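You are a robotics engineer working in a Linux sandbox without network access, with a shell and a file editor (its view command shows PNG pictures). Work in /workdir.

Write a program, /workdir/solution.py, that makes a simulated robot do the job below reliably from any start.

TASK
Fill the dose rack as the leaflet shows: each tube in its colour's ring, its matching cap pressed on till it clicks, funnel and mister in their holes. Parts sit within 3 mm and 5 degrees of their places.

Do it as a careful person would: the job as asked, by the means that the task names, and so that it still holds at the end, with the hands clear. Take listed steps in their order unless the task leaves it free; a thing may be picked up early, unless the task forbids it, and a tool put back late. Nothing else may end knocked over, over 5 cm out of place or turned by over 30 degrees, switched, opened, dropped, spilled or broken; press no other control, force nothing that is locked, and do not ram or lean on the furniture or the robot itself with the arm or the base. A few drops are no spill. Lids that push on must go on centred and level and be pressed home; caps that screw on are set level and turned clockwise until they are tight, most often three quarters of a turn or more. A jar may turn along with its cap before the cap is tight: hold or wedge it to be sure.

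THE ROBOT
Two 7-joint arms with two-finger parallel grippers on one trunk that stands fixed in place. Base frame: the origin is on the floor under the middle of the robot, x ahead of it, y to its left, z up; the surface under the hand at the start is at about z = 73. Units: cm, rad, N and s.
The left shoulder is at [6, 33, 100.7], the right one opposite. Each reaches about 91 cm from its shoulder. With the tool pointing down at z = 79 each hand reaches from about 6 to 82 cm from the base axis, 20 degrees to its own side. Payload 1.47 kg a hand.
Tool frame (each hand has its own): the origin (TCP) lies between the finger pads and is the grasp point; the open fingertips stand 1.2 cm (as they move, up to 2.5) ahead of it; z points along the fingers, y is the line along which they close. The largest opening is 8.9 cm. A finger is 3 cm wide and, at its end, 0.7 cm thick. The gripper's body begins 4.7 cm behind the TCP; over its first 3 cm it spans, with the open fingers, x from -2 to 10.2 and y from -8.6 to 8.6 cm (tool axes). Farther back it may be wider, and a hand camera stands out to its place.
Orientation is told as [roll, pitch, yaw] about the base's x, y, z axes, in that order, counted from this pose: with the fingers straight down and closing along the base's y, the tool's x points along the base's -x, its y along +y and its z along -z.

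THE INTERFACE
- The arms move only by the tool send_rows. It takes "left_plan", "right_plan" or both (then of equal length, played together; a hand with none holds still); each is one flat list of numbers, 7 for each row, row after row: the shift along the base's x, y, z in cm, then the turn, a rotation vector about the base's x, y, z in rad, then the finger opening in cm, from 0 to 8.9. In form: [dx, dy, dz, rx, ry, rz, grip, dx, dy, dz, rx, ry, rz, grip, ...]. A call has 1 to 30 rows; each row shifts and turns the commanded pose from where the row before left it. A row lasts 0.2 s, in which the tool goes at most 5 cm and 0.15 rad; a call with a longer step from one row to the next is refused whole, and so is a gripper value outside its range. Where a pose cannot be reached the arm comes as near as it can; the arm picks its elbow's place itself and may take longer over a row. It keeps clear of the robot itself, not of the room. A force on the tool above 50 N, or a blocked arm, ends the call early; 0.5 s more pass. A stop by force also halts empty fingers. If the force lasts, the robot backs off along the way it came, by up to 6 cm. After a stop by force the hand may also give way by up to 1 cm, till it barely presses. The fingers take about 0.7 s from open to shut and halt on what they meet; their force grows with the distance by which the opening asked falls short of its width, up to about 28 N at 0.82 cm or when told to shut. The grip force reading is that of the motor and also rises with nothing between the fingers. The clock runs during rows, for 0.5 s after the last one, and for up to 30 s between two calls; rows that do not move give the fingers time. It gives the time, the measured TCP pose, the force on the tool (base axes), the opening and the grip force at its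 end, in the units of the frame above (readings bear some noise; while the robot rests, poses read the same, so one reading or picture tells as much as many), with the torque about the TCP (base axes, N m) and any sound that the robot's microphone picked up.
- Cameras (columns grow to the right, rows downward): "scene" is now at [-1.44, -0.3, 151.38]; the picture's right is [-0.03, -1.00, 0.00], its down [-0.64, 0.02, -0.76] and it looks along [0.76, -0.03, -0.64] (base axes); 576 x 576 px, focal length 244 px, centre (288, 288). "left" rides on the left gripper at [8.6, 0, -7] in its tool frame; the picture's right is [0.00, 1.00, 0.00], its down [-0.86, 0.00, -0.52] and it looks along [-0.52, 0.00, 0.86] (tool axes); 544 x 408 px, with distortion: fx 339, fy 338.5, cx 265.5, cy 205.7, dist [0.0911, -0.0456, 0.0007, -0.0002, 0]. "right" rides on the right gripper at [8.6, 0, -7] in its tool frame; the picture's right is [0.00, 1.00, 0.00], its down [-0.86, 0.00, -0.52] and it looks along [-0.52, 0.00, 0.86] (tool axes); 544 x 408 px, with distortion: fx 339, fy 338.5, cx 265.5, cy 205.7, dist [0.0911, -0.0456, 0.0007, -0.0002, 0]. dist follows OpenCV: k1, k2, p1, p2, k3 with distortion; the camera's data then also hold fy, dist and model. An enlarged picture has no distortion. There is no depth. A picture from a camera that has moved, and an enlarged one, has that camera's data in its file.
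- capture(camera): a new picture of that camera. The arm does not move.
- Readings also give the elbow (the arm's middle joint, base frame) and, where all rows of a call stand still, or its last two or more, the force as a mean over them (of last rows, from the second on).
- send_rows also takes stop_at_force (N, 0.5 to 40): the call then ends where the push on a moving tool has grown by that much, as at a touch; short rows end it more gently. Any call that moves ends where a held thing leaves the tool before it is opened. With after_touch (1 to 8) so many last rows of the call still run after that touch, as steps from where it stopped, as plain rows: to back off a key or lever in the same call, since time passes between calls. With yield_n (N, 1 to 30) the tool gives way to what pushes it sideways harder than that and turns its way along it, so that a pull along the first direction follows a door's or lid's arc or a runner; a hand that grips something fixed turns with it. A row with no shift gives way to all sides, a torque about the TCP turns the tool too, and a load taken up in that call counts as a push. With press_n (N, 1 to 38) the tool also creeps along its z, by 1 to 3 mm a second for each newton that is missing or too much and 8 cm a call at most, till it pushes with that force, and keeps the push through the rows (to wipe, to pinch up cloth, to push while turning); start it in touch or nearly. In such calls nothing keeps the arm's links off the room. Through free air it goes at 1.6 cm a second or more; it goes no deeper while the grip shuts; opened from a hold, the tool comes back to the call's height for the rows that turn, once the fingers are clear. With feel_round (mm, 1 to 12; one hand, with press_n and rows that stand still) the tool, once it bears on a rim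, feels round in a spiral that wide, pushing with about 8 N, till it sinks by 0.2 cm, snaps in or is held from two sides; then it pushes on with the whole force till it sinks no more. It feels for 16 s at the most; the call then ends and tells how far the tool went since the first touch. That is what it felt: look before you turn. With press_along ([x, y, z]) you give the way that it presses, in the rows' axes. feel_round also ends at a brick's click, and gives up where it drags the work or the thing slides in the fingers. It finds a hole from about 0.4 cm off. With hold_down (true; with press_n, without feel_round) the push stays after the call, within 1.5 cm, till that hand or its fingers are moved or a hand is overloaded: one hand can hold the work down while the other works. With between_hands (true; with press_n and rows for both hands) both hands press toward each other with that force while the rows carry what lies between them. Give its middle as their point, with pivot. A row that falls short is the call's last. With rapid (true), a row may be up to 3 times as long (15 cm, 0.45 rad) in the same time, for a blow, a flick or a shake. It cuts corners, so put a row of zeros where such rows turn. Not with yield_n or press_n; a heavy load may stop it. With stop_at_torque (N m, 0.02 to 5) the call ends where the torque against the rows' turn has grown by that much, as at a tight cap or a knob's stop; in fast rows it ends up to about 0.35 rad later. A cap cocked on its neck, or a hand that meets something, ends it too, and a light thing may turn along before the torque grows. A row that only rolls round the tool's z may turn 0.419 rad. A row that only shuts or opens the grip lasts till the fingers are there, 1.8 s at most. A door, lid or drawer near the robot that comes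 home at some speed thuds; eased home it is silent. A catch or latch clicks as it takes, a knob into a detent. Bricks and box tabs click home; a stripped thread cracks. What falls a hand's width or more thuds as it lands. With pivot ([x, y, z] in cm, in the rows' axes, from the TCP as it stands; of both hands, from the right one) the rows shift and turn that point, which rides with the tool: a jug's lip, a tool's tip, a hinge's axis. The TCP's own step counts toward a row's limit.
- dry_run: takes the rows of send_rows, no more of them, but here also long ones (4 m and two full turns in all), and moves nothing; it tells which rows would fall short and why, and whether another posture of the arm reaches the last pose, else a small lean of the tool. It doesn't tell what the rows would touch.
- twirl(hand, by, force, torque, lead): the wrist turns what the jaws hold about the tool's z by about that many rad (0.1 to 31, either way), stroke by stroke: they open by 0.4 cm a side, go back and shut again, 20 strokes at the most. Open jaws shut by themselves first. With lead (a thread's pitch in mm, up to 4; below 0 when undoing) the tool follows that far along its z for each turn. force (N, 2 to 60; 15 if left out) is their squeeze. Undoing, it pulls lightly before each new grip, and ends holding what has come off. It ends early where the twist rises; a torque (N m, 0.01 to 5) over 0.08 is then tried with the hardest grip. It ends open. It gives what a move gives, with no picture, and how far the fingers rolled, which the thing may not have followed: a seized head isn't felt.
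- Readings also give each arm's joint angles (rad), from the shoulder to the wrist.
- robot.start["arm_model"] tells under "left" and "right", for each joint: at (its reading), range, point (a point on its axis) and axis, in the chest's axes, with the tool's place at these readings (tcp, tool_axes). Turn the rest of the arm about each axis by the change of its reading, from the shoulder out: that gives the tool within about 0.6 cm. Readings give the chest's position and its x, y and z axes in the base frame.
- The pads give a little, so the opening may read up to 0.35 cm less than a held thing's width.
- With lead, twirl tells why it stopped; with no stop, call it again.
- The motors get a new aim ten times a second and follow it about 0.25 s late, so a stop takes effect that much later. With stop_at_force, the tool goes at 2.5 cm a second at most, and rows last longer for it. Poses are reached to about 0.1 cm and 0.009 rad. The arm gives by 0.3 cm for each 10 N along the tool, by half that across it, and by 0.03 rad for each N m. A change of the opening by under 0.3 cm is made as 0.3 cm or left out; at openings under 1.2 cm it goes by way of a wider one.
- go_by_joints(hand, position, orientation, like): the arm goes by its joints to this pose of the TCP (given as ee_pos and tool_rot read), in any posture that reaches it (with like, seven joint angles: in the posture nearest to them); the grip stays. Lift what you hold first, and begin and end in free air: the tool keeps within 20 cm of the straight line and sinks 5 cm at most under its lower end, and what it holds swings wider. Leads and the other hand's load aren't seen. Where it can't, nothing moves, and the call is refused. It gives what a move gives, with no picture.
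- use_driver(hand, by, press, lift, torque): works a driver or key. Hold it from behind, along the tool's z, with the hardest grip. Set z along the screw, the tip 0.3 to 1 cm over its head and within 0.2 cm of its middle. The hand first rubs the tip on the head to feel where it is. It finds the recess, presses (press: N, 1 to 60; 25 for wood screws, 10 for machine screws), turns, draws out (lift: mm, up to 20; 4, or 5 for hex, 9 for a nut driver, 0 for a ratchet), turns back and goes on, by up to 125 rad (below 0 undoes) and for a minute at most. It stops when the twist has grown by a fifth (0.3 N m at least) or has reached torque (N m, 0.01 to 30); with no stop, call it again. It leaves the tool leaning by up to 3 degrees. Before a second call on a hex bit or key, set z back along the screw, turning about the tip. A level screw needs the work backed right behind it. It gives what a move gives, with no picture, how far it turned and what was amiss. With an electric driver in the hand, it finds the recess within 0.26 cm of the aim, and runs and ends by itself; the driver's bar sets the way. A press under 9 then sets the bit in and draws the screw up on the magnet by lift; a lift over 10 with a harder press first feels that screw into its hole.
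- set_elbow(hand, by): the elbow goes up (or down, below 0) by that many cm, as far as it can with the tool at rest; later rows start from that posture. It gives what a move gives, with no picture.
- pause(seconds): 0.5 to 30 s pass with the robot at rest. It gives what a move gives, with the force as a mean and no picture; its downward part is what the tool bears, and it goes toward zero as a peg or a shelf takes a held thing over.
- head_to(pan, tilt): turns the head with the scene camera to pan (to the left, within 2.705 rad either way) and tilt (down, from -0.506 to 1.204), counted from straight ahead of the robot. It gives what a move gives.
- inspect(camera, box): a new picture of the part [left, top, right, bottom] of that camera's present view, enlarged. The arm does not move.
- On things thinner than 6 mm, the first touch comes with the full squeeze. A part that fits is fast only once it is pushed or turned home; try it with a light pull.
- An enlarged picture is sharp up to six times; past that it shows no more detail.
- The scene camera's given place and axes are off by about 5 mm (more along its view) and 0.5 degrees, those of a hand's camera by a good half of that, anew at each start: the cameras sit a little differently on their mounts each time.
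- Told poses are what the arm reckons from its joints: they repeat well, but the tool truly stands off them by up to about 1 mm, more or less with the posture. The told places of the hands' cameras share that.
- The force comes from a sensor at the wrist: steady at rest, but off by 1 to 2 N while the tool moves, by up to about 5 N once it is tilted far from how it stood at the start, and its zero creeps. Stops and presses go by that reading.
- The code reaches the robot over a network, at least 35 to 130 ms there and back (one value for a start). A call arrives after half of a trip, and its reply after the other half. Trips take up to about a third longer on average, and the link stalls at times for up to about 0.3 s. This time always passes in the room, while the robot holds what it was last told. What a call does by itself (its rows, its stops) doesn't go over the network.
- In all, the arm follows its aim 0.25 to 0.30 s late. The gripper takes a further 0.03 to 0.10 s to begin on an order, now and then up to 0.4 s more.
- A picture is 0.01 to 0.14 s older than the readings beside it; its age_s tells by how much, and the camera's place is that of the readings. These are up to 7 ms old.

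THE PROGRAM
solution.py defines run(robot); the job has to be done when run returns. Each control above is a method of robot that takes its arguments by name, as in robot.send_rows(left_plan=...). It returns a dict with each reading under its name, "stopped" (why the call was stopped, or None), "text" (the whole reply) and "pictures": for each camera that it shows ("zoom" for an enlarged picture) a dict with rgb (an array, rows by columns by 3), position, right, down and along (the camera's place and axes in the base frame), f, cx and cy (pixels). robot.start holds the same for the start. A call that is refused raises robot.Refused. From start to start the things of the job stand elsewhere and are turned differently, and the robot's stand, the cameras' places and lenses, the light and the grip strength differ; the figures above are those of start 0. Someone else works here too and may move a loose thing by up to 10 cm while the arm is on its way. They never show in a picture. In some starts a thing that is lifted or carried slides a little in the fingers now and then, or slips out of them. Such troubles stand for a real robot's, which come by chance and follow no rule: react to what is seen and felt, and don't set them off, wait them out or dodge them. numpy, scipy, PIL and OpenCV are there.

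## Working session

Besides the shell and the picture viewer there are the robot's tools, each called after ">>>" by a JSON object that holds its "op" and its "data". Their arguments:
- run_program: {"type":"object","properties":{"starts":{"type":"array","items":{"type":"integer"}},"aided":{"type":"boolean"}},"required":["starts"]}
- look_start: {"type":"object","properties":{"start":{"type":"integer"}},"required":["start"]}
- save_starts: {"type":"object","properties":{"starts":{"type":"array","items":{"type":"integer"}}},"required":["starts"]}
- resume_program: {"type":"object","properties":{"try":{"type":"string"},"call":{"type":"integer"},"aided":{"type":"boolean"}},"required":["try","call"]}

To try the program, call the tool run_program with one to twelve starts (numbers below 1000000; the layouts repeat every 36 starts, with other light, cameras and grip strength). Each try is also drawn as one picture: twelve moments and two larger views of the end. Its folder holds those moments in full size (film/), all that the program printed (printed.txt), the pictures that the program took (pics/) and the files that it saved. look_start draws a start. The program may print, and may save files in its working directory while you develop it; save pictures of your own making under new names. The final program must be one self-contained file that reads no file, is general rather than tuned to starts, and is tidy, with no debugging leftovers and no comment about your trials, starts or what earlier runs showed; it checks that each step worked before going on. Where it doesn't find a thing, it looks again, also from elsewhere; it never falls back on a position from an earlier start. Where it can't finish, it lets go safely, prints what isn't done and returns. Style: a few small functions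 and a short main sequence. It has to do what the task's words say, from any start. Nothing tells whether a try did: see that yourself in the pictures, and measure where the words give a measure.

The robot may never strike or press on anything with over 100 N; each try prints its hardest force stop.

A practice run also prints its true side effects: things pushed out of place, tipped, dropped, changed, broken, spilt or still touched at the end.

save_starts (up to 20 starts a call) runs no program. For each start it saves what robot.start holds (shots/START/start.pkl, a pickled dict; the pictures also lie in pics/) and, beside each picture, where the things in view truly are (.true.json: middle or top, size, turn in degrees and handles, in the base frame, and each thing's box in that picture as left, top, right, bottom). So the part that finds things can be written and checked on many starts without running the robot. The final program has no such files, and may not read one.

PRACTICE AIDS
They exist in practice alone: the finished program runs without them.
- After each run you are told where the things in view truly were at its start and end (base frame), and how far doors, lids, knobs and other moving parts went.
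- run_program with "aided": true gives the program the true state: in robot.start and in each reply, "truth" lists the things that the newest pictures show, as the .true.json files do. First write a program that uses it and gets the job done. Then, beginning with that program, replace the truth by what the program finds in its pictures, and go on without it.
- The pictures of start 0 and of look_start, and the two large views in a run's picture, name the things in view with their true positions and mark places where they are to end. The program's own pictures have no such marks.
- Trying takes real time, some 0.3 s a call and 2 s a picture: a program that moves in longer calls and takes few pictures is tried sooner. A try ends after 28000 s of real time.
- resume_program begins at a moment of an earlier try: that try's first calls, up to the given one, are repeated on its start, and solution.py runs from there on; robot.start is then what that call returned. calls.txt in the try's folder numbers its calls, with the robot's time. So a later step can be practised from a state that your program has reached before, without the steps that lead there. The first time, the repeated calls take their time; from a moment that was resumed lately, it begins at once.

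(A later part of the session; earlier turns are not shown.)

```bash
cd /workdir && ls -la . src dev && wc -l src/*.py && cat src/00_head.py src/10_geometry.py src/20_shapes.py
```

```text
.:
total 48
drwxr-xr-x  9 agent agent 4096 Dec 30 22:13 .
drwxr-xr-x 22 root  root  4096 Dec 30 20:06 ..
drwxr-xr-x  2 agent agent 4096 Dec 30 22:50 dev
drwxr-xr-x  2 agent agent 4096 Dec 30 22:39 mine
drwxr-xr-x  2 agent agent 4096 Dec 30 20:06 pics
drwxr-xr-x 30 agent agent 4096 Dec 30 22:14 runs
drwxr-xr-x 38 agent agent 4096 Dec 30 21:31 shots
-rw-r--r--  1 agent agent 6411 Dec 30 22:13 solution.py
drwxr-xr-x  2 agent agent 4096 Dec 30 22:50 src
drwxr-xr-x  3 agent agent 4096 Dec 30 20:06 start0

dev:
total 44
drwxr-xr-x 2 agent agent 4096 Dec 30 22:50 .
drwxr-xr-x 9 agent agent 4096 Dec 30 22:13 ..
-rw-r--r-- 1 agent agent  797 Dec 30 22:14 data.py
-rw-r--r-- 1 agent agent  211 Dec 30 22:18 head.py
-rw-r--r-- 1 agent agent 2100 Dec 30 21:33 lib0.py
-rw-r--r-- 1 agent agent  485 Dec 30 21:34 mont.py
-rw-r--r-- 1 agent agent 5745 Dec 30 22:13 old_motion.py
-rw-r--r-- 1 agent agent 1543 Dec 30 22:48 t_detect.py
-rw-r--r-- 1 agent agent 2297 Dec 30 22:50 t_plan.py
-rw-r--r-- 1 agent agent 2716 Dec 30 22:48 vis.py

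src:
total 76
drwxr-xr-x 2 agent agent 4096 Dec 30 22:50 .
drwxr-xr-x 9 agent agent 4096 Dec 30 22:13 ..
-rw-r--r-- 1 agent agent 2298 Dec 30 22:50 00_head.py
-rw-r--r-- 1 agent agent 2257 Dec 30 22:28 10_geometry.py
-rw-r--r-- 1 agent agent 8476 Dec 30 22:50 20_shapes.py
-rw-r--r-- 1 agent agent 9839 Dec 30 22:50 30_vision.py
-rw-r--r-- 1 agent agent 2177 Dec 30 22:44 35_parts.py
-rw-r--r-- 1 agent agent 7194 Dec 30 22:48 40_arms.py
-rw-r--r-- 1 agent agent 3275 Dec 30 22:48 45_cameras.py
-rw-r--r-- 1 agent agent 5989 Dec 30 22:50 50_bench.py
-rw-r--r-- 1 agent agent 9625 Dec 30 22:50 60_plan.py
   51 src/00_head.py
   74 src/10_geometry.py
  156 src/20_shapes.py
  201 src/30_vision.py
   51 src/35_parts.py
  151 src/40_arms.py
   65 src/45_cameras.py
  133 src/50_bench.py
  192 src/60_plan.py
 1074 total
"""Fills the dose rack in the leaflet's order: tubes, caps, mister and funnel.

Things are found by fitting their outlines to pictures. Each trip of a hand is planned from a
fresh survey. A part that no grip can take straight to its place is set down and gripped anew.
Lengths are in cm, angles in rad, forces in N; poses are 4 x 4 matrices in the base frame.
"""
from dataclasses import dataclass, field

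import cv2
import numpy as np
from scipy.optimize import least_squares
from scipy.spatial import cKDTree
from scipy.spatial.transform import Rotation

UP = np.array([0., 0, 1])
TABLE, MAT_THICKNESS = 73., 1.

FINGERS_DOWN = np.diag([-1., 1, -1])
SHOULDER = np.array([6, 33, 100.7])
PARK = np.array([32., 54, 102])
WIDE, MOST_LEAN = 8.9, .98
GRASP_PLAY, RELEASE_PLAY = 1.3, .8
HAND_CAMERA = np.array([8.6, 0, -7])
HAND_SIGHT = np.array([-.518, 0, .855])
MOUNT_SPREAD = {"scene": [.5, .5, 1, .009, .009, .009], "left": [.3, .3, .3, .005, .005, .005],
                "right": [.3, .3, .3, .005, .005, .005], "rack": [9, 9, 9, 1, 1, 1]}

BACK_ROW = ("white", "orange", "purple", "green")
FRONT_ROW = ("pink", "blue", "yellow", "red")
STEPS = [[f"{colour} {kind}" for colour in row]
         for row in (BACK_ROW, FRONT_ROW) for kind in ("tube", "cap")] + [["mister"], ["funnel"]]

# The rack's frame lies in the middle of its top face, with x toward the back row.
RACK_HEIGHT, HOLE_DEPTH = 3.5, 2.2
RINGS = {colour: (x, -5.5 + 5.733 * i)
         for x, row in ((3, BACK_ROW), (-3, FRONT_ROW)) for i, colour in enumerate(row)}
PLAIN_HOLES = {"mister": (-3, -11.65, 1.19), "funnel": (3, -11.65, 1.435)}

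# Hue, its tolerance, least and most saturation, least and most brightness (the table has 1).
PAINTS = {
    "red": (3, 7, .5, 1, .5, 9), "orange": (23, 4, .56, 1, .85, 9),
    "yellow": (46, 5, .56, 1, .6, 9), "green": (116, 20, .33, 1, .35, 9),
    "blue": (224, 12, .35, 1, .4, 9), "purple": (278, 16, .33, 1, .35, 9),
    "pink": (346, 10, .26, .52, .65, 9), "white": (0, 180, 0, .2, .95, 9),
    "amber": (22, 5, .4, 1, .35, 1.3), "black": (0, 180, 0, .45, 0, .6),
    "beans": (0, 180, 0, 1, 0, .55), "metal": (0, 180, 0, .3, .3, 9),
    "mirror": (0, 180, 0, .5, .3, 9), "walnut": (19, 5, .42, .75, .4, 1.1),
    "mat": (33, 4, .33, .55, .6, 9), "paper": (0, 180, 0, .2, 1.25, 9),
}


# ---------------------------------------------------------------- geometry

def unit(v):
    return v / np.maximum(np.linalg.norm(v, axis=-1, keepdims=True), 1e-9)


def turn(rotvec):
    rotvec = np.array(rotvec, float)
    return Rotation.from_rotvec(rotvec.reshape(-1, 3)).as_matrix().reshape(rotvec.shape + (3,))


def wrap(angle):
    return (angle + np.pi) % (2 * np.pi) - np.pi


def frame(position=(0, 0, 0), rotation=np.eye(3)):
    """One pose or an array of poses."""
    position = np.asarray(position)
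    pose = np.zeros(np.broadcast_shapes(position.shape[:-1], rotation.shape[:-2]) + (4, 4))
    pose[..., :3, :3], pose[..., :3, 3], pose[..., 3, 3] = rotation, position, 1
    return pose


def spins(count):
    """Evenly spaced turns about z."""
    return frame(rotation=turn(np.outer(np.arange(count) * 2 * np.pi / count, UP)))


def rotate(pose, vectors):
    return np.asarray(vectors) @ np.swapaxes(pose[..., :3, :3], -1, -2)


def apply(pose, points):
    return rotate(pose, points) + (pose[..., None, :3, 3] if pose.ndim > 2 else pose[:3, 3])


def shifted(pose, by):
    return frame(pose[..., :3, 3] + by, pose[..., :3, :3])


def nudged(pose, twist, pivot):
    """The pose shifted by twist[:3] and turned about the pivot by twist[3:]."""
    motion = frame(pivot + twist[..., :3], turn(twist[..., 3:]))
    return motion @ shifted(pose, -pivot)


def angle_between(a, b):
    return np.arccos(np.clip(np.sum(a * b, axis=-1), -1, 1))


def swing(a, b):
    """The rotation vector of the smallest turn from direction a to b."""
    return unit(np.cross(a, b)) * angle_between(a, b)[..., None]


def grid(*ticks):
    return np.stack(np.meshgrid(*ticks, indexing="ij"), -1).reshape(-1, len(ticks)).astype(float)


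def steps(low, high, step):
    return np.linspace(low, high, int(np.ceil(abs(high - low) / step - 1e-9)) + 1)


def box_points(xs, ys, zs, step):
    """Points on the faces of a box."""
    points = grid(*(steps(*span, step) for span in (xs, ys, zs)))
    return points[((points == points.min(0)) | (points == points.max(0))).any(1)]


def circle(radius, z, count):
    a = (np.arange(count) + .5) * 2 * np.pi / count
    return np.column_stack([radius * np.cos(a), radius * np.sin(a), np.full(count, float(z))])


# ---------------------------------------------------------------- shapes
# A shape offers its edges and its painted skin as seen from an eye. Edges run anticlockwise
# round their paint. Both come as points with weights and paints, for many poses at once.

class Lathe:
    """A solid of revolution about z. Profile rows: radius, height, paint up to the next row."""

    def __init__(self, *profile):
        self.r, self.z = np.array([row[:2] for row in profile], float).T
        paints = [row[2] for row in profile[:-1]]
        self.normals = unit(np.column_stack([np.diff(self.z), -np.diff(self.r)]))
        self.middle = UP * self.z.max() / 2
        self.hull = np.vstack([circle(*self.at(band, share), int(self.at(band, share)[0] * 12) + 1)
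                               for band in range(len(paints))
                               for share in np.linspace(0, 1, int(self.length(band) * 2) + 2)])
        edges, skin = [], []
        for band, paint in enumerate(paints):
            if paint:
                skin += self.skin_rows(band, paint)
            if paint and paint != "beans":
                edges += self.edge_rows(band, paints)
        self.edge_table, self.skin_table = np.array(edges), np.array(skin)

    def at(self, band, share):
        return [v[band] + share * (v[band + 1] - v[band]) for v in (self.r, self.z)]

    def length(self, band):
        return np.hypot(np.diff(self.r)[band], np.diff(self.z)[band])

    def skin_rows(self, band, paint):
        """Rows of band, radius, height, azimuth and paint."""
        count = int(self.length(band) * self.at(band, .5)[0] * 16) + 1
        return [[band, *self.at(band, (i + .5) / count), i * 2.4, *PAINTS[paint]] for i in range(count)]

    def edge_rows(self, band, paints):
        """Rows of band, radius, height, azimuth (none on a flank), sense, twin band and paint."""
        rows, paint = [], paints[band]
        for end, sense in ((0, 1), (1, -1)):
            radius, height = self.at(band, end)
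            twin = band - sense
            twin = twin if 0 <= twin < len(paints) and paints[twin] == paint != "metal" else -1
            count = int(radius * 20)
            rows += [[band, radius, height, (i + .5) * 2 * np.pi / count, sense, twin] for i in range(count)]
            count = int(self.length(band) * 3) if self.normals[band, 0] > 0 else 0
            rows += [[band, *self.at(band, (i + .5) / count), np.nan, sense, -1] for i in range(count)]
        return [[*row, *PAINTS[paint]] for row in rows]

    def facing(self, poses, eye):
        """The poses spun so that the eye is on their x side, and its x and z there."""
        x, y, z = np.einsum("nji,nj->in", poses[:, :3, :3], eye - poses[:, :3, 3])
        spun = poses @ frame(rotation=turn(np.outer(np.arctan2(y, x), UP)))
        return spun, np.hypot(x, y)[:, None], z[:, None]

    def exposed(self, points, band, x, z):
        """Whether no other part of the solid lies between these points and the eye."""
        px, py, pz = np.moveaxis(points, -1, 0)

        def gap(t):
            return np.hypot(px + t * (x - px), py * (1 - t))

        top = np.argmax(self.z)
        t = (py ** 2 - px * (x - px)) / ((x - px) ** 2 + py ** 2 + 1e-9)
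        free = (t < 0) | (gap(t) > np.interp(pz + t * (z - pz), self.z[:top + 1], self.r[:top + 1], 0, 0) - .03)
        for radius, height in zip(self.r[1:top + 1], self.z[1:top + 1]):
            t = (height - pz) / (z - pz + 1e-9)
            free &= (t < 1e-4) | (t > 1) | (gap(t) > radius - .03)
        through_mouth = (t > -1e-4) & (gap(t) < self.r[top + 1] + .01)
        return np.where(band > top, through_mouth, free)

    def edges(self, poses, eye, stride=1):
        table = self.edge_table[::stride]
        band, twin = table[:, [0, 5]].T.astype(int)
        radius, height, azimuth, sense = table[:, 1:5].T
        poses, x, z = self.facing(poses, eye)
        radial, axial = self.normals.T
        gain, need = radial * x, radial * self.r[:-1] - axial * (z - self.z[:-1])
        flank, horizon = np.isnan(azimuth), (need / (gain + 1e-9))[:, band]
        azimuth = np.where(flank, sense * np.arccos(np.clip(horizon, -1, 1)), azimuth)
        cos, sin = np.cos(azimuth), np.sin(azimuth)
        faces, twin_faces = (gain[:, i] * cos > need[:, i] for i in (band, twin))
        points = np.stack([radius * cos, radius * sin, height + 0 * cos], -1)
        shown = np.where(flank, abs(horizon) < 1, faces & ~(twin_faces & (twin >= 0)))
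        radial, axial = self.normals[band].T
        along = np.where(flank[:, None], np.stack([-axial * cos, -axial * sin, radial + 0 * cos], -1),
                         np.stack([-sin, cos, 0 * cos], -1)) * sense[:, None]
        return apply(poses, points), rotate(poses, along), shown & self.exposed(points, band, x, z), table[:, 6:]

    def skin(self, poses, eye, stride=1):
        table = self.skin_table[::stride]
        band, (radius, height, azimuth) = table[:, 0].astype(int), table[:, 1:4].T
        radial, axial = self.normals[band].T
        poses, x, z = self.facing(poses, eye)
        local = np.column_stack([radius * np.cos(azimuth), radius * np.sin(azimuth), height])
        normals = rotate(poses, np.column_stack([radial * np.cos(azimuth), radial * np.sin(azimuth), axial]))
        points = apply(poses, local)
        weights = np.clip(np.sum(normals * unit(eye - points), -1) - .2, 0, 1)
        return points, weights * self.exposed(local, band, x, z), table[:, 4:]


class Board:
    """A slab below the plane z = 0, with a painted face that may have rings and holes."""

    def __init__(self, size, paint, rings=(), holes=()):
        x, y, thickness = size[0] / 2, size[1] / 2, size[2]
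        self.half, self.middle = np.array([x, y]), np.zeros(3)
        self.hull = box_points((-x, x), (-y, y), (-thickness, 0), .6)
        corners = np.array([[x, -y, 0], [x, y, 0], [-x, y, 0], [-x, -y, 0], [x, -y, 0]])
        edges = [[*point, *unit(b - a), *PAINTS[paint]] for a, b in zip(corners, corners[1:])
                 for point in np.linspace(a, b, 26)[1:-1]]
        face = grid(np.linspace(-x, x, 11)[1:-1], np.linspace(-y, y, 11)[1:-1], [0])
        skin = []
        for *centre, radius in holes:
            edges += self.round_edge(centre, radius, -1, paint)
            face = face[np.linalg.norm(face[:, :2] - centre, axis=1) > radius + .7]
        for colour, centre in rings:
            edges += self.round_edge(centre, 1.89, -1, colour) + self.round_edge(centre, 2.34, 1, colour)
            skin += [[*point, *PAINTS[colour]] for point in circle(2.1, 0, 11) + [*centre, 0]]
            face = face[np.linalg.norm(face[:, :2] - centre, axis=1) > 2.6]
        self.edge_table = np.array(edges)
        self.skin_table = np.array(skin + [[*point, *PAINTS[paint]] for point in face])

    @staticmethod
    def round_edge(centre, radius, sense, paint):
        return [[*(radius * way + [*centre, 0]), *(sense * np.cross(UP, way)), *PAINTS[paint]]
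                for way in circle(1, 0, 23)]

    def edges(self, poses, eye, stride=1):
        table = self.edge_table[::stride]
        shown = np.ones((len(poses), len(table)), bool)
        return apply(poses, table[:, :3]), rotate(poses, table[:, 3:6]), shown, table[:, 6:]

    def skin(self, poses, eye, stride=1):
        table = self.skin_table[::stride]
        return apply(poses, table[:, :3]), np.ones((len(poses), len(table))), table[:, 3:]


def tube_shape(colour):
    return Lathe((0, 0, None), (1.8, 0, None), (1.8, .8, "beans"), (1.8, 4.1, colour),
                 (1.8, 8.1, None), (1.8, 8.4, None), (0, 8.4))


def cap_shape(colour):
    return Lathe((0, 0, "beans"), (1.57, 0, None), (1.57, .7, colour), (1.95, .7, colour),
                 (1.95, 1.88, colour), (1.83, 2, colour), (.425, 2, "black"), (0, 2))


FUNNEL = Lathe((0, 0, None), (1.1, 0, "metal"), (1.35, 0, "mirror"), (1.35, 2.35, "mirror"), (2.75, 4.5, "metal"),
               (2.75, 5.7, "metal"), (2.55, 5.7, None), (2.55, 4.55, "metal"), (1.15, 2.4, None), (0, 2.4))
MISTER = Lathe((0, 0, "amber"), (1.1, 0, "amber"), (1.1, 4.7, "amber"), (.8, 4.9, "black"),
               (.8, 6.3, "black"), (.58, 6.3, "black"), (.58, 7.6, "black"), (0, 7.6))
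RACK = Board((12.4, 30, RACK_HEIGHT), "walnut", RINGS.items(), PLAIN_HOLES.values())
MAT = Board((32.4, 84, MAT_THICKNESS), "mat")
MAT_STUDS = np.vstack([circle(r, 1.3, 24) + [.5, y, 0] for r in (1, 2) for y in (-37.5, 37.5)])
LEAFLET = Board((30.6, 43, .6), "paper")
```

```bash
cd /workdir && cat src/30_vision.py src/35_parts.py src/40_arms.py
```

```text
# ---------------------------------------------------------------- vision

def ramp(value, low, high, soft):
    return np.clip(np.minimum(value - low, high - value) / soft + 1, 0, 1)


def likeness(rgb, paint):
    """How well colours match paints, from 0 to 1."""
    hsv = cv2.cvtColor(rgb.reshape(1, -1, 3), cv2.COLOR_RGB2HSV).reshape(rgb.shape)
    hue, slack, least_sat, most_sat, least, most = np.moveaxis(np.asarray(paint, np.float32), -1, 0)
    return (ramp((hsv[..., 0] - hue + 180) % 360 - 180, -slack, slack, 7)
            * ramp(hsv[..., 1], least_sat, most_sat, .12) * ramp(hsv[..., 2], least, most, .25))


class View:
    """An undistorted picture with its camera's pose and colours corrected."""

    def __init__(self, camera, picture, mount, grey):
        self.camera, self.fingers = camera, []
        axes = np.column_stack([picture[key] for key in ("right", "down", "along")])
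        self.told = frame(picture["position"], Rotation.from_matrix(axes).as_matrix())
        self.pose = self.told @ mount
        self.f, self.centre = picture["f"], np.array([picture["cx"], picture["cy"]]) - .5
        self.rgb = cv2.GaussianBlur((picture["rgb"] / grey).astype(np.float32), (0, 0), .6)
        self.size = np.array(self.rgb.shape[1::-1])
        self.depths = np.full(self.size[::-1] // 4 + 1, np.inf, np.float32)
        self.steps = np.hypot(*(np.linalg.norm(cv2.Sobel(self.rgb, -1, d, 1 - d), axis=2) for d in (0, 1)))

    @property
    def eye(self):
        return self.pose[:3, 3]

    def project(self, points):
        local = (points - self.eye) @ self.pose[:3, :3]
        depth = np.maximum(local[..., 2], .1)
        return local[..., :2] * (self.f / depth)[..., None] + self.centre, depth

    def on_level(self, pixels, z):
        rays = rotate(self.pose, np.column_stack([(pixels - self.centre) / self.f, np.ones(len(pixels))]))
        return self.eye + rays * ((z - self.eye[2]) / np.minimum(rays[:, 2], -1e-3))[:, None]

    def sample(self, pixels, image=None):
        image = self.rgb if image is None else image
        count = pixels.size // 2
        where = np.resize(pixels.astype(np.float32), (count // 512 + 1, 512, 2))
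        values = cv2.remap(image, where, None, cv2.INTER_LINEAR, borderMode=cv2.BORDER_REPLICATE)
        return values.reshape(where.size // 2, -1)[:count].reshape(pixels.shape[:-1] + image.shape[2:])

    def inside(self, pixels):
        return ((pixels > 3) & (pixels < self.size - 4)).all(-1)

    def screen(self, clouds):
        """Notes the point clouds of things that may hide what is sought."""
        self.depths[:] = np.inf
        for cloud in clouds:
            pixels, depth = self.project(cloud)
            keep = self.inside(pixels) & (depth > 2)
            if keep.any():
                layer = np.full_like(self.depths, np.inf)
                np.minimum.at(layer, tuple((pixels[keep] // 4).astype(int).T[::-1]), depth[keep])
                width = int(.07 * self.f / np.median(depth[keep]) + .9) * 2 + 1
                self.depths = np.minimum(self.depths, cv2.erode(layer, np.ones((width, width))))

    def sees(self, pixels, depth):
        u, v = np.moveaxis(np.clip(pixels, 0, self.size - 1).astype(int) // 4, -1, 0)
        return self.inside(pixels) & (depth < self.depths[v, u] + .9)

    def busy(self, width):
        """The strongest colour step within so many pixels of each pixel, from 0 to 1."""
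        size = (int(width) * 2 + 1,) * 2
        return cv2.blur(cv2.dilate(self.steps / (self.steps + .4), np.ones(size)), size)

    def stands_out(self, pixels, scale):
        """Whether pixels lie on or by something unlike its surroundings; scale is pixels per cm."""
        small = cv2.convertScaleAbs(cv2.resize(self.rgb, None, fx=.25, fy=.25, interpolation=cv2.INTER_AREA), alpha=100)
        odd = cv2.absdiff(small, cv2.medianBlur(small, int(1.5 * scale) * 2 + 1)).max(2)
        return self.sample(pixels / 4, cv2.dilate(odd, np.ones((int(.3 * scale) * 2 + 1,) * 2))) > 22


@dataclass
class Matches:
    """Where the edges of a shape were met in a picture, for each of several poses."""
    points: np.ndarray
    normals: np.ndarray
    offsets: np.ndarray
    quality: np.ndarray
    shown: np.ndarray
    seen: np.ndarray
    slack: np.ndarray


def match_edges(view, shape, poses, reach):
    """Seeks across each edge, about `reach` cm either way, for a step that leaves its paint."""
    points, along, shown, paint = shape.edges(poses, view.eye)
    pixels, depth = view.project(points)
    tangents = unit(view.project(points + .01 * along)[0] - pixels)
    normals = tangents[..., ::-1] * [-1, 1]
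    slack = np.maximum(reach * view.f / depth, 1.5)
    pitch = np.maximum(slack / 8, .8)
    taps = np.arange(-11, 12) * pitch[..., None]
    lines = pixels[..., None, :] + taps[..., None] * normals[..., None, :]
    aside = 1.5 * (pitch[..., None] * tangents)[..., None, :]
    ahead, behind = view.sample(lines + aside), view.sample(lines - aside)
    rgb = (ahead + behind + view.sample(lines)) / 3
    rise = np.linalg.norm(rgb[..., 2:, :] - rgb[..., :-2, :], axis=-1)
    before, here, after = rise[..., 1:-3], rise[..., 2:-2], rise[..., 3:-1]
    askew = np.linalg.norm(ahead - behind, axis=-1)[..., 3:-3]
    painted = likeness(rgb, paint[:, None])
    quality = (here ** 2 / (here ** 2 + askew ** 2 + .05 ** 2) * (here >= np.maximum(before, after))
               * np.maximum(painted[..., 1:-5], painted[..., :-6])
               * (1 - .4 * painted[..., 6:] * (paint[:, 1:2] < 90)))
    offsets = taps[..., 3:-3] + pitch[..., None] * np.clip(
        (after - before) / np.maximum(4 * here - 2 * before - 2 * after, 1e-6), -.5, .5)
    best = np.argmax(quality / (1 + (offsets / slack[..., None]) ** 2), -1)[..., None]
    offsets, quality = (np.take_along_axis(v, best, -1)[..., 0] for v in (offsets, quality))
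    seen = shown & view.sees(pixels, depth)
    return Matches(points, normals, offsets, quality * seen, shown, seen, slack)


def slopes_of(view, found, pivots):
    """How the matched edges move across themselves, in pixels, with a twist about the pivots."""
    pixels = view.project(found.points)[0]
    slopes = np.stack([np.sum((view.project(found.points + d)[0] - pixels) * found.normals, -1)
                       for d in np.eye(3) * .01], -1) / .01
    return np.concatenate([slopes, np.cross(found.points - pivots, slopes)], -1)


def fit(views, shape, poses, spread, axes=np.eye(3), reaches=(.9, .5, .3, .15, .08)):
    """Draws poses onto the edges in pictures. Spread: the likely shift and turn along the axes."""
    basis = np.kron(np.eye(2), axes) * spread
    moved = np.zeros((len(poses), 6, 1))
    for reach in reaches:
        pivots = apply(poses, [shape.middle])
        found = [match_edges(view, shape, poses, reach) for view in views]
        slopes = np.hstack([slopes_of(view, f, pivots) for view, f in zip(views, found)]) @ basis
        offsets, quality, slack = (np.hstack(v)[..., None]
                                   for v in zip(*((f.offsets, f.quality, f.slack) for f in found)))
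        misses = offsets
        for scale in (1, .5, .33):
            pull = np.swapaxes(slopes * quality / ((scale * slack) ** 2 + misses ** 2), 1, 2)
            step = np.linalg.solve(pull @ slopes + np.eye(6), pull @ offsets - moved)
            misses = offsets - slopes @ step
        moved += step
        poses = nudged(poses, step[..., 0] @ basis.T, pivots[:, 0])
    return poses


def mean_seen(values, seen, shown):
    """The mean over what is seen; a mostly hidden thing earns less."""
    return np.sum(values * seen, -1) / np.maximum(np.maximum(seen.sum(-1), .45 * shown.sum(-1)), 1e-6)


def skin_score(view, shape, poses, stride=1):
    points, weights, paint = shape.skin(poses, view.eye, stride)
    pixels, depth = view.project(points)
    return mean_seen(likeness(view.sample(pixels), paint), weights * view.sees(pixels, depth), weights)


def score(views, shape, poses):
    """How well poses explain pictures (0 to 1), and the most of their outline that is in sight."""
    scores, sights = [], []
    for view in views:
        found = match_edges(view, shape, poses, .1)
        edges = mean_seen(found.quality / (1 + (found.offsets / found.slack) ** 4), found.seen, found.shown)
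        scores.append(edges * skin_score(view, shape, poses))
        sights.append(found.seen.sum(-1) / np.maximum(found.shown.sum(-1), 1))
    return np.average(scores, 0, np.square(sights) + 1e-9), np.max(sights, 0)


def outline_score(view, shape, poses, busy):
    points, _, shown, _ = shape.edges(poses, view.eye, 5)
    pixels, depth = view.project(points)
    return mean_seen(view.sample(pixels, busy), shown & view.sees(pixels, depth), shown)


def chunks(poses):
    return np.array_split(poses, len(poses) // 1000 + 1)


def promising(view, shape, poses, keep):
    """A few distinct poses out of many, by a rough comparison with a picture."""
    if len(poses) <= keep:
        return poses
    skin = np.concatenate([skin_score(view, shape, some, 3) for some in chunks(poses)])
    order = np.argsort(-skin)[:max(min(np.sum(skin > .7 * skin.max()), 20000), 500)]
    poses = poses[order]
    busy = view.busy(.15 * view.f / np.median(view.project(poses[:, :3, 3])[1]))
    rough = skin[order] * np.concatenate([outline_score(view, shape, some, busy) for some in chunks(poses)]) ** 2
    places, chosen = apply(poses, shape.hull[[0, -1]]), []
    for _ in range(keep):
        chosen.append(np.argmax(rough))
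        rough *= np.minimum(np.linalg.norm(places - places[chosen[-1]], axis=-1).max(1) / 2, 1) ** .2
    return poses[chosen]


def best_fit(views, shape, poses, spread, axes=np.eye(3)):
    poses = fit(views, shape, poses, spread, axes)
    scores = score(views, shape, poses)[0]
    return poses[np.argmax(scores)], scores.max()


# ---------------------------------------------------------------- parts

@dataclass(eq=False)
class Part:
    name: str
    shape: Lathe
    paint: str
    mark: float             # the height of the middle of that paint
    band: tuple             # the radius where it is gripped, and the heights between which
    tilts: tuple            # of its axis, at rest
    slot: np.ndarray        # its place in the rack's frame
    sunk: float             # how far it goes into that place
    pose: np.ndarray = None
    placed: bool = False
    failures: list = field(default_factory=list)

    @property
    def cloud(self):
        return apply(self.pose, self.shape.hull)

    @property
    def centre(self):
        return apply(self.pose, self.shape.middle)

    @property
    def unrest(self):
        """How far its true pose may be from a resting one: caps often lean on the mat's edge."""
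        return [1, 1, .3, .3, .3, .3] if self.name.endswith("cap") else [1, 1, .2, .06, .06, .3]

    def rests(self, tilt, headings):
        """Poses in which it rests on the plane z = 0 with its middle over the origin."""
        poses = spins(headings if 0 < tilt < 3 else 1) @ frame(rotation=turn([0, tilt, 0]))
        feet = -apply(poses, [self.shape.middle])[:, 0]
        feet[:, 2] = -apply(poses, self.shape.hull)[..., 2].min(1)
        return shifted(poses, feet)


def all_parts():
    lying, over = np.pi / 2, np.pi
    parts = []
    for colour, (x, y) in RINGS.items():
        parts += [Part(f"{colour} tube", tube_shape(colour), colour, 6.1, (1.8, 0, 8.4), (0, lying),
                       frame([x, y, -HOLE_DEPTH]), HOLE_DEPTH),
                  Part(f"{colour} cap", cap_shape(colour), colour, 1.5, (1.95, .7, 2), (0, lying, over),
                       frame([x, y, 7.7 - HOLE_DEPTH]), .7)]
    slots = {name: frame([x, y, -HOLE_DEPTH]) for name, (x, y, _) in PLAIN_HOLES.items()}
    parts += [Part("mister", MISTER, "amber", 2.4, (1.1, 0, 4.7), (0, lying), slots["mister"], HOLE_DEPTH),
              Part("funnel", FUNNEL, "metal", 4.6, (2.75, 4.5, 5.7), (0, 1.27, over), slots["funnel"], HOLE_DEPTH)]
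    return {part.name: part for part in parts}


# ---------------------------------------------------------------- arms

def tool_frame(position, lean, yaw):
    """The tool turned by yaw from the fingers-down pose, then leant by a rotation vector."""
    return frame(position, turn(lean) @ turn(np.multiply.outer(yaw, UP)) @ FINGERS_DOWN)


def lean_and_yaw(pose):
    lean = swing(-UP, pose[:3, 2])
    y = turn(-lean) @ pose[:3, 1]
    return lean, np.arctan2(-y[0], y[1])


def fingertip(opening):
    """How far the fingertips stand ahead of the TCP."""
    return np.interp(opening, [2.2, 3.6, 4.6, 5.5, 7, 8.9], [2.5, 2.44, 2.35, 2.2, 1.9, 1.25])


def finger_points(opening, tip, step):
    inner = opening / 2
    finger = np.vstack([box_points((-1.55, 1.55), (inner, inner + .7), (tip - 4.2, tip), step),
                        box_points((-.85, .85), (inner + .7, inner + 1.4), (tip - 4.2, tip - .85), step),
                        box_points((-2, 2), (inner, inner + 1.8), (tip - 6, tip - 4.2), step),
                        box_points((-1, 1), (inner + 1.8, inner + 3.4), (tip - 7.5, tip - 5.6), step),
                        box_points((-1, 1), (inner + 3.4, inner + 5), (tip - 9, tip - 7.2), step)])
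    return np.vstack([finger, finger * [1, -1, 1]])


def gripper_points(opening, tip):
    return np.vstack([finger_points(opening, tip, 1.7),
                      box_points((-2.2, 2.2), (-5.2, 5.2), (-4.7, -4.7), 2.3),
                      box_points((-3.9, 3.9), (-5.2, 5.2), (-16, -7.7), 2.9),
                      box_points((7.6, 11.3), (-1.4, 1.4), (-10.5, -6.8), 1.9),
                      [[5.5, 0, -10.5]], circle(4.6, -20, 10), circle(4.6, -25, 10)])


class Arm:
    """One arm, moved in straight lines with the wrist kept off its end stop."""

    def __init__(self, robot, readings, side):
        self.robot, self.readings, self.side = robot, readings, side
        self.sign = 1 if side == "left" else -1
        self.shoulder = SHOULDER * [1, self.sign, 1]
        self.grip = min(self.opening, WIDE)
        self.sounds = ""

    @property
    def pose(self):
        angles = self.readings[self.side + "_tool_rot"]
        rotation = Rotation.from_euler("xyz", angles).as_matrix() @ FINGERS_DOWN
        return frame(self.readings[self.side + "_ee_pos"], rotation)

    @property
    def opening(self):
        return self.readings[self.side + "_opening"]

    @property
    def force(self):
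        return np.array(self.readings[self.side + "_ft_force"])

    def posture(self, poses):
        """With the elbow up: the wrist's place, the forearm's way, the wrist's bend and its roll."""
        x, y, z, tcp = np.moveaxis(poses[..., :3, :], -1, 0)
        hub = tcp - 24.7 * z
        forearm = (hub - self.shoulder) * [1, 1, 0]
        for _ in range(3):
            outward = unit(np.cross(np.cross(z, forearm), z))
            wrist = hub - 7.6 * outward
            away = wrist - self.shoulder
            span = np.linalg.norm(away, axis=-1, keepdims=True)
            dip = np.arccos(np.clip((span ** 2 + 35.1 ** 2 - 29.8 ** 2) / (70.2 * span), -1, 1)) + .22
            forearm = unit(away) * np.cos(dip) + unit(np.cross(away, np.cross(away, UP))) * np.sin(dip)
        roll = np.arctan2(np.sum(outward * y, -1), np.sum(outward * x, -1))
        return wrist, forearm, angle_between(forearm, z) * np.sign(np.sum(outward * unit(away), -1)), roll

    def strain(self, poses):
        """How awkward poses are for this arm; infinite where they are out of its range."""
        wrist, _, bend, roll = self.posture(poses)
        span = np.linalg.norm(wrist - self.shoulder, axis=-1)
        lean = angle_between(poses[..., :3, 2], -UP)
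        shares = np.array([(span - 59) / 5.5, (42 - span) / 12, (.7 - bend) / .45, (bend - 1.7) / .7,
                           (abs(roll) - 1.9) / .8, lean / MOST_LEAN, (30 - wrist[..., 0]) / 14])
        return np.where(shares.max(0) > 1, np.inf, np.sum(np.maximum(shares, 0) ** 2, 0))

    def bearing(self, pose):
        away = pose[:3, 3] - self.shoulder
        return np.arctan2(away[1], away[0])

    def wound_yaw(self, pose, roll):
        """The yaw of a pose, counted on from the middle of the wrist's range."""
        rough = self.bearing(pose) + np.pi + roll
        return rough + wrap(lean_and_yaw(pose)[1] - rough)

    def path(self, goals, speed=4.5, start=None):
        """A pose for each row on the way through the goals, each leg eased in and out."""
        joint = self.sign * self.readings[self.side + "_joint angles"][6]
        corners = [(self.pose, joint)] if start is None else [(start, self.posture(start)[3])]
        for goal in goals:
            last, roll = corners[-1]
            same_way = np.allclose(goal[:3, :3], last[:3, :3], atol=.15)
            corners.append((goal, roll if same_way else self.posture(goal)[3]))
        corners = np.array([[*pose[:3, 3], *lean_and_yaw(pose)[0], self.wound_yaw(pose, roll)]
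                            for pose, roll in corners])
        rows = [corners[:1]]
        for a, b in zip(corners, corners[1:]):
            angle = np.linalg.norm((b - a)[3:6]) * 1.15 + abs(b[6] - a[6])
            count = int(max(np.linalg.norm((b - a)[:3]) / speed, angle / .145)) + 1
            strides = np.r_[.5, np.ones(count - 1), .5, 0] if count > 1 else np.ones(1)
            rows.append(a + np.outer(np.cumsum(strides) / strides.sum(), b - a))
        rows = np.vstack(rows)
        return tool_frame(rows[:, :3], rows[:, 3:6], rows[:, 6])

    def rows(self, path):
        turns = Rotation.from_matrix(path[1:, :3, :3] @ np.swapaxes(path[:-1, :3, :3], 1, 2)).as_rotvec()
        return np.column_stack([np.diff(path[:, :3, 3], axis=0), turns, np.full(len(turns), self.grip)])

    def can_follow(self, goals):
        path = self.path(goals)
        rows = self.rows(path[np.linspace(0, len(path) - 1, min(len(path), 31)).round().astype(int)])
        try:
            reply = self.robot.dry_run(**{self.side + "_plan": rows.ravel().tolist()})
        except self.robot.Refused:
            return False
        return "fall short" not in reply["text"]

    def send(self, rows, **options):
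        """Plays rows; gives the reason for a stop, or None."""
        self.sounds = ""
        for first in range(0, len(rows), 30):
            plan = {self.side + "_plan": np.ravel(rows[first:first + 30]).tolist()}
            reply = self.robot.send_rows(**plan, **options)
            self.readings.update(reply)
            self.sounds += " ".join(line for line in reply["text"].splitlines() if line.startswith("heard"))
            if reply["stopped"]:
                return reply["stopped"]
        return None

    def move(self, *goals, speed=4.5, **options):
        rows = self.rows(self.path(goals, speed))
        return self.send(rows if rows[-1, :6].any() or len(rows) == 1 else rows[:-1], **options)

        self.grip = opening
        self.send([[0, 0, 0, 0, 0, 0, opening]])

    def park_pose(self):
        place = frame(PARK * [1, self.sign, 1])
        roll = np.clip(self.sign * self.readings[self.side + "_joint angles"][6], -1.5, 1.5)
        return tool_frame(place[:3, 3], np.zeros(3), self.bearing(place) + np.pi + roll)
```

```bash
cd /workdir && cat src/45_cameras.py src/50_bench.py
```

```text
# ---------------------------------------------------------------- cameras

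class Cameras:
    """Takes pictures, and learns how each camera truly sits and how it sees colours."""

    def __init__(self, robot):
        self.robot = robot
        self.mounts = {name: np.eye(4) for name in ("scene", "left", "right")}
        self.greys = {}

    def zoom(self, name, box):
        return self.robot.inspect(camera=name, box=[int(v) for v in box])["pictures"]["zoom"]

    def picture(self, name):
        first = self.robot.start["pictures"][name]
        height, width = first["rgb"].shape[:2]
        if name != "scene":
            return self.zoom(name, [0, 0, width, height])
        side = min(int(.6 * first["f"]), width // 3)
        left, top = (width - 3 * side) // 2, (height - side) // 2
        tiles = [self.zoom(name, [left + i * side, top, left + (i + 1) * side, top + side]) for i in range(3)]
        return {**tiles[0], "rgb": np.hstack([tile["rgb"] for tile in tiles])}

    def look(self, name, reference=None):
        """A new view. A camera's first one sets its colours: by the table, or by another view."""
        picture = self.picture(name)
        if name not in self.greys:
            raw = View(name, picture, np.eye(4), 1.)
            pixels = grid(*(np.arange(10, size * .6 if reference else size, 10) for size in raw.size))
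            spots = raw.on_level(pixels, TABLE)
            if reference:
                theirs = reference.project(spots)[0]
                ratios = (raw.sample(pixels) / (reference.sample(theirs) + 1e-3))[reference.inside(theirs)]
            else:
                ratios = raw.sample(pixels)[(spots[:, 0] < 43) & (abs(spots[:, 1]) < 35)]
            self.greys[name] = np.median(ratios, 0)
        return View(name, picture, self.mounts[name], self.greys[name])

    def calibrate(self, views, racks):
        """Sets the mounts so that all views agree on the rack; gives its pose and the worst misfit."""
        names = list(self.mounts)
        marks = []
        for view, rack in zip(views, racks):
            found = match_edges(view, RACK, rack[None], .1)
            good = (found.quality[0] > .6) & (RACK.edge_table[:, 6] != PAINTS["walnut"][0])
            normals = found.normals[0, good]
            pixels = view.project(found.points[0, good])[0] + normals * found.offsets[0, good, None]
            marks.append((RACK.edge_table[good, :3], normals, pixels))

        def misses(x):
            twists = x.reshape(4, 6) * [MOUNT_SPREAD[name] for name in names + ["rack"]]
            for name, twist in zip(names, twists):
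                self.mounts[name] = frame(twist[:3], turn(twist[3:]))
            rack = nudged(racks[-1], twists[3], racks[-1][:3, 3])
            result = []
            for view, (points, normals, pixels) in zip(views, marks):
                view.pose = view.told @ self.mounts[view.camera]
                result.append(np.sum((view.project(apply(rack, points))[0] - pixels) * normals, 1))
            return rack, result

        solution = least_squares(lambda x: np.concatenate([*misses(x)[1], 2 * x]), np.zeros(24), loss="soft_l1")
        rack, result = misses(solution.x)
        return rack, max(np.median(abs(r)) if len(r) > 30 else np.inf for r in result)


# ---------------------------------------------------------------- the bench

def painted_pixels(view, paint, pitch):
    pixels = grid(*(np.arange(4, size - 4, pitch) for size in view.size))
    return pixels[likeness(view.sample(pixels), PAINTS[paint]) > .6]


def on_table(points):
    return (points[:, 0] > 15) & (points[:, 0] < 98) & (abs(points[:, 1]) < 72)


def margin_within(board, pose, points):
    return np.min(board.half - abs(apply(np.linalg.inv(pose), points)[..., :2]), -1)


def distance(shape, a, b):
    """The most by which a point of a shape's axis differs between two poses."""
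    ends = [[0, 0, 0], 2 * shape.middle]
    return np.linalg.norm(apply(a, ends) - apply(b, ends), axis=-1).max(-1)


def find_board(view, shape, paint, z, yaws, spread):
    points = view.on_level(painted_pixels(view, paint, 6), z)
    points = points[on_table(points)]
    if not len(points):
        return None, 0
    spots = np.median(points, 0) + grid(steps(-9, 9, 1), steps(-9, 9, 1), [0])
    poses = frame(spots[:, None], turn(np.outer(yaws, UP))).reshape(-1, 4, 4)
    return best_fit([view], shape, promising(view, shape, poses, 20), spread)


class Bench:
    """What is known of the things on the table."""

    def __init__(self):
        self.parts = all_parts()
        self.rack = self.mat = self.leaflet = None

    def known(self):
        return [part for part in self.parts.values() if part.pose is not None]

    def clouds(self, *without):
        fixed = [apply(pose, shape.hull) for pose, shape in ((self.rack, RACK), (self.leaflet, LEAFLET))
                 if pose is not None and shape not in without]
        return fixed + [part.cloud for part in self.known() if part not in without]

    def level(self, points):
        ground = TABLE + MAT_THICKNESS * (margin_within(MAT, self.mat, points) > 0)
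        return np.where(margin_within(RACK, self.rack, points) > 0, self.rack[2, 3], ground)

    def open_ground(self, points):
        """Whether points lie over the table and not in or behind the leaflet."""
        _, across, ahead = apply(np.linalg.inv(self.leaflet), points).T
        return on_table(points) & ((abs(across) > LEAFLET.half[1]) | (ahead > 2))

    def set_rack(self, pose):
        self.rack = pose
        for part in self.parts.values():
            if part.placed:
                part.pose = pose @ part.slot

    def find_rack(self, view):
        view.screen([])
        pose, match = find_board(view, RACK, "walnut", TABLE + MAT_THICKNESS + RACK_HEIGHT,
                                 np.arange(72) * np.pi / 36, [2, 2, .3, .03, .03, .2])
        if match > .15:
            self.set_rack(pose)
        return match > .15 and self.track_rack(view, [.5, .5, .3, .03, .03, .05])

    def track_rack(self, view, spread, hiding=()):
        view.screen([*self.clouds(RACK), *hiding])
        pose, match = best_fit([view], RACK, self.rack[None], spread)
        if match > .4:
            self.set_rack(pose)
        return match > .4

    def find_mat_and_leaflet(self, view):
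        view.screen([])
        self.mat, match = find_board(view, MAT, "mat", TABLE + MAT_THICKNESS, steps(-.12, .12, .03),
                                     [2, 2, .01, 1e-4, 1e-4, .05])
        if match < .2:
            return False
        leaning = self.mat @ frame([27, 0, 12.3], turn([0, -1.05, 0]))
        poses = shifted(leaning, grid(steps(-3, 3, .5), steps(-20, 20, .5), [0]))
        self.leaflet = best_fit([view], LEAFLET, promising(view, LEAFLET, poses, 40),
                                [2, 2, .1, 1e-3, .03, .03])[0]
        return True

    def guesses(self, view, part):
        """Likely poses of a part anywhere in a picture, however it may rest."""
        scale = view.f / (view.eye[2] - TABLE) * .7
        pixels = painted_pixels(view, part.paint, .6 * scale)
        if part.paint in ("white", "metal"):
            pixels = pixels[view.stands_out(pixels, scale)]
        if part.paint == "metal":
            pixels = pixels[self.open_ground(view.on_level(pixels, TABLE)) & view.sees(pixels, 999)]
        for tilt in part.tilts:
            rests = part.rests(tilt, 16)
            marks = apply(rests, [part.mark * UP])
            spots = view.on_level(pixels, marks[0, 0, 2] + self.rack[2, 3])
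            for _ in range(2):
                spots = view.on_level(pixels, marks[0, 0, 2] + np.maximum(self.level(spots), self.mat[2, 3]))
            spots = view.on_level(pixels, marks[0, 0, 2] + self.level(spots))
            spots = spots[self.open_ground(spots) & view.sees(*view.project(spots))]
            yield promising(view, part.shape, shifted(rests[:, None], spots - marks).reshape(-1, 4, 4), 6)

    def find_part(self, views, part):
        for view in views:
            view.screen(self.clouds(part) + view.fingers)
        poses = np.vstack([poses for view in views for poses in self.guesses(view, part)])
        return best_fit(views, part.shape, poses, part.unrest) if len(poses) else (None, 0)

    def find_parts(self, views, parts):
        """Finds the plainest first, so that it is known what hides the rest."""
        for least in (.6, .45):
            for part in parts:
                if part.pose is None:
                    pose, match = self.find_part(views, part)
                    part.pose = pose if match > least else None

    def gone(self, view, least_sight):
        """The parts that a picture should show where they were, and does not."""
        result = []
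        for part in self.known():
            if view.inside(view.project(part.centre)[0]):
                view.screen(self.clouds(part) + view.fingers)
                pose = fit([view], part.shape, part.pose[None], np.multiply(part.unrest, .4), reaches=(.5, .2, .1))
                match, sight = score([view], part.shape, pose)
                if sight[0] > least_sight and (match[0] < .3 or distance(part.shape, pose[0], part.pose) > 1.2):
                    result.append(part)
        return result
```

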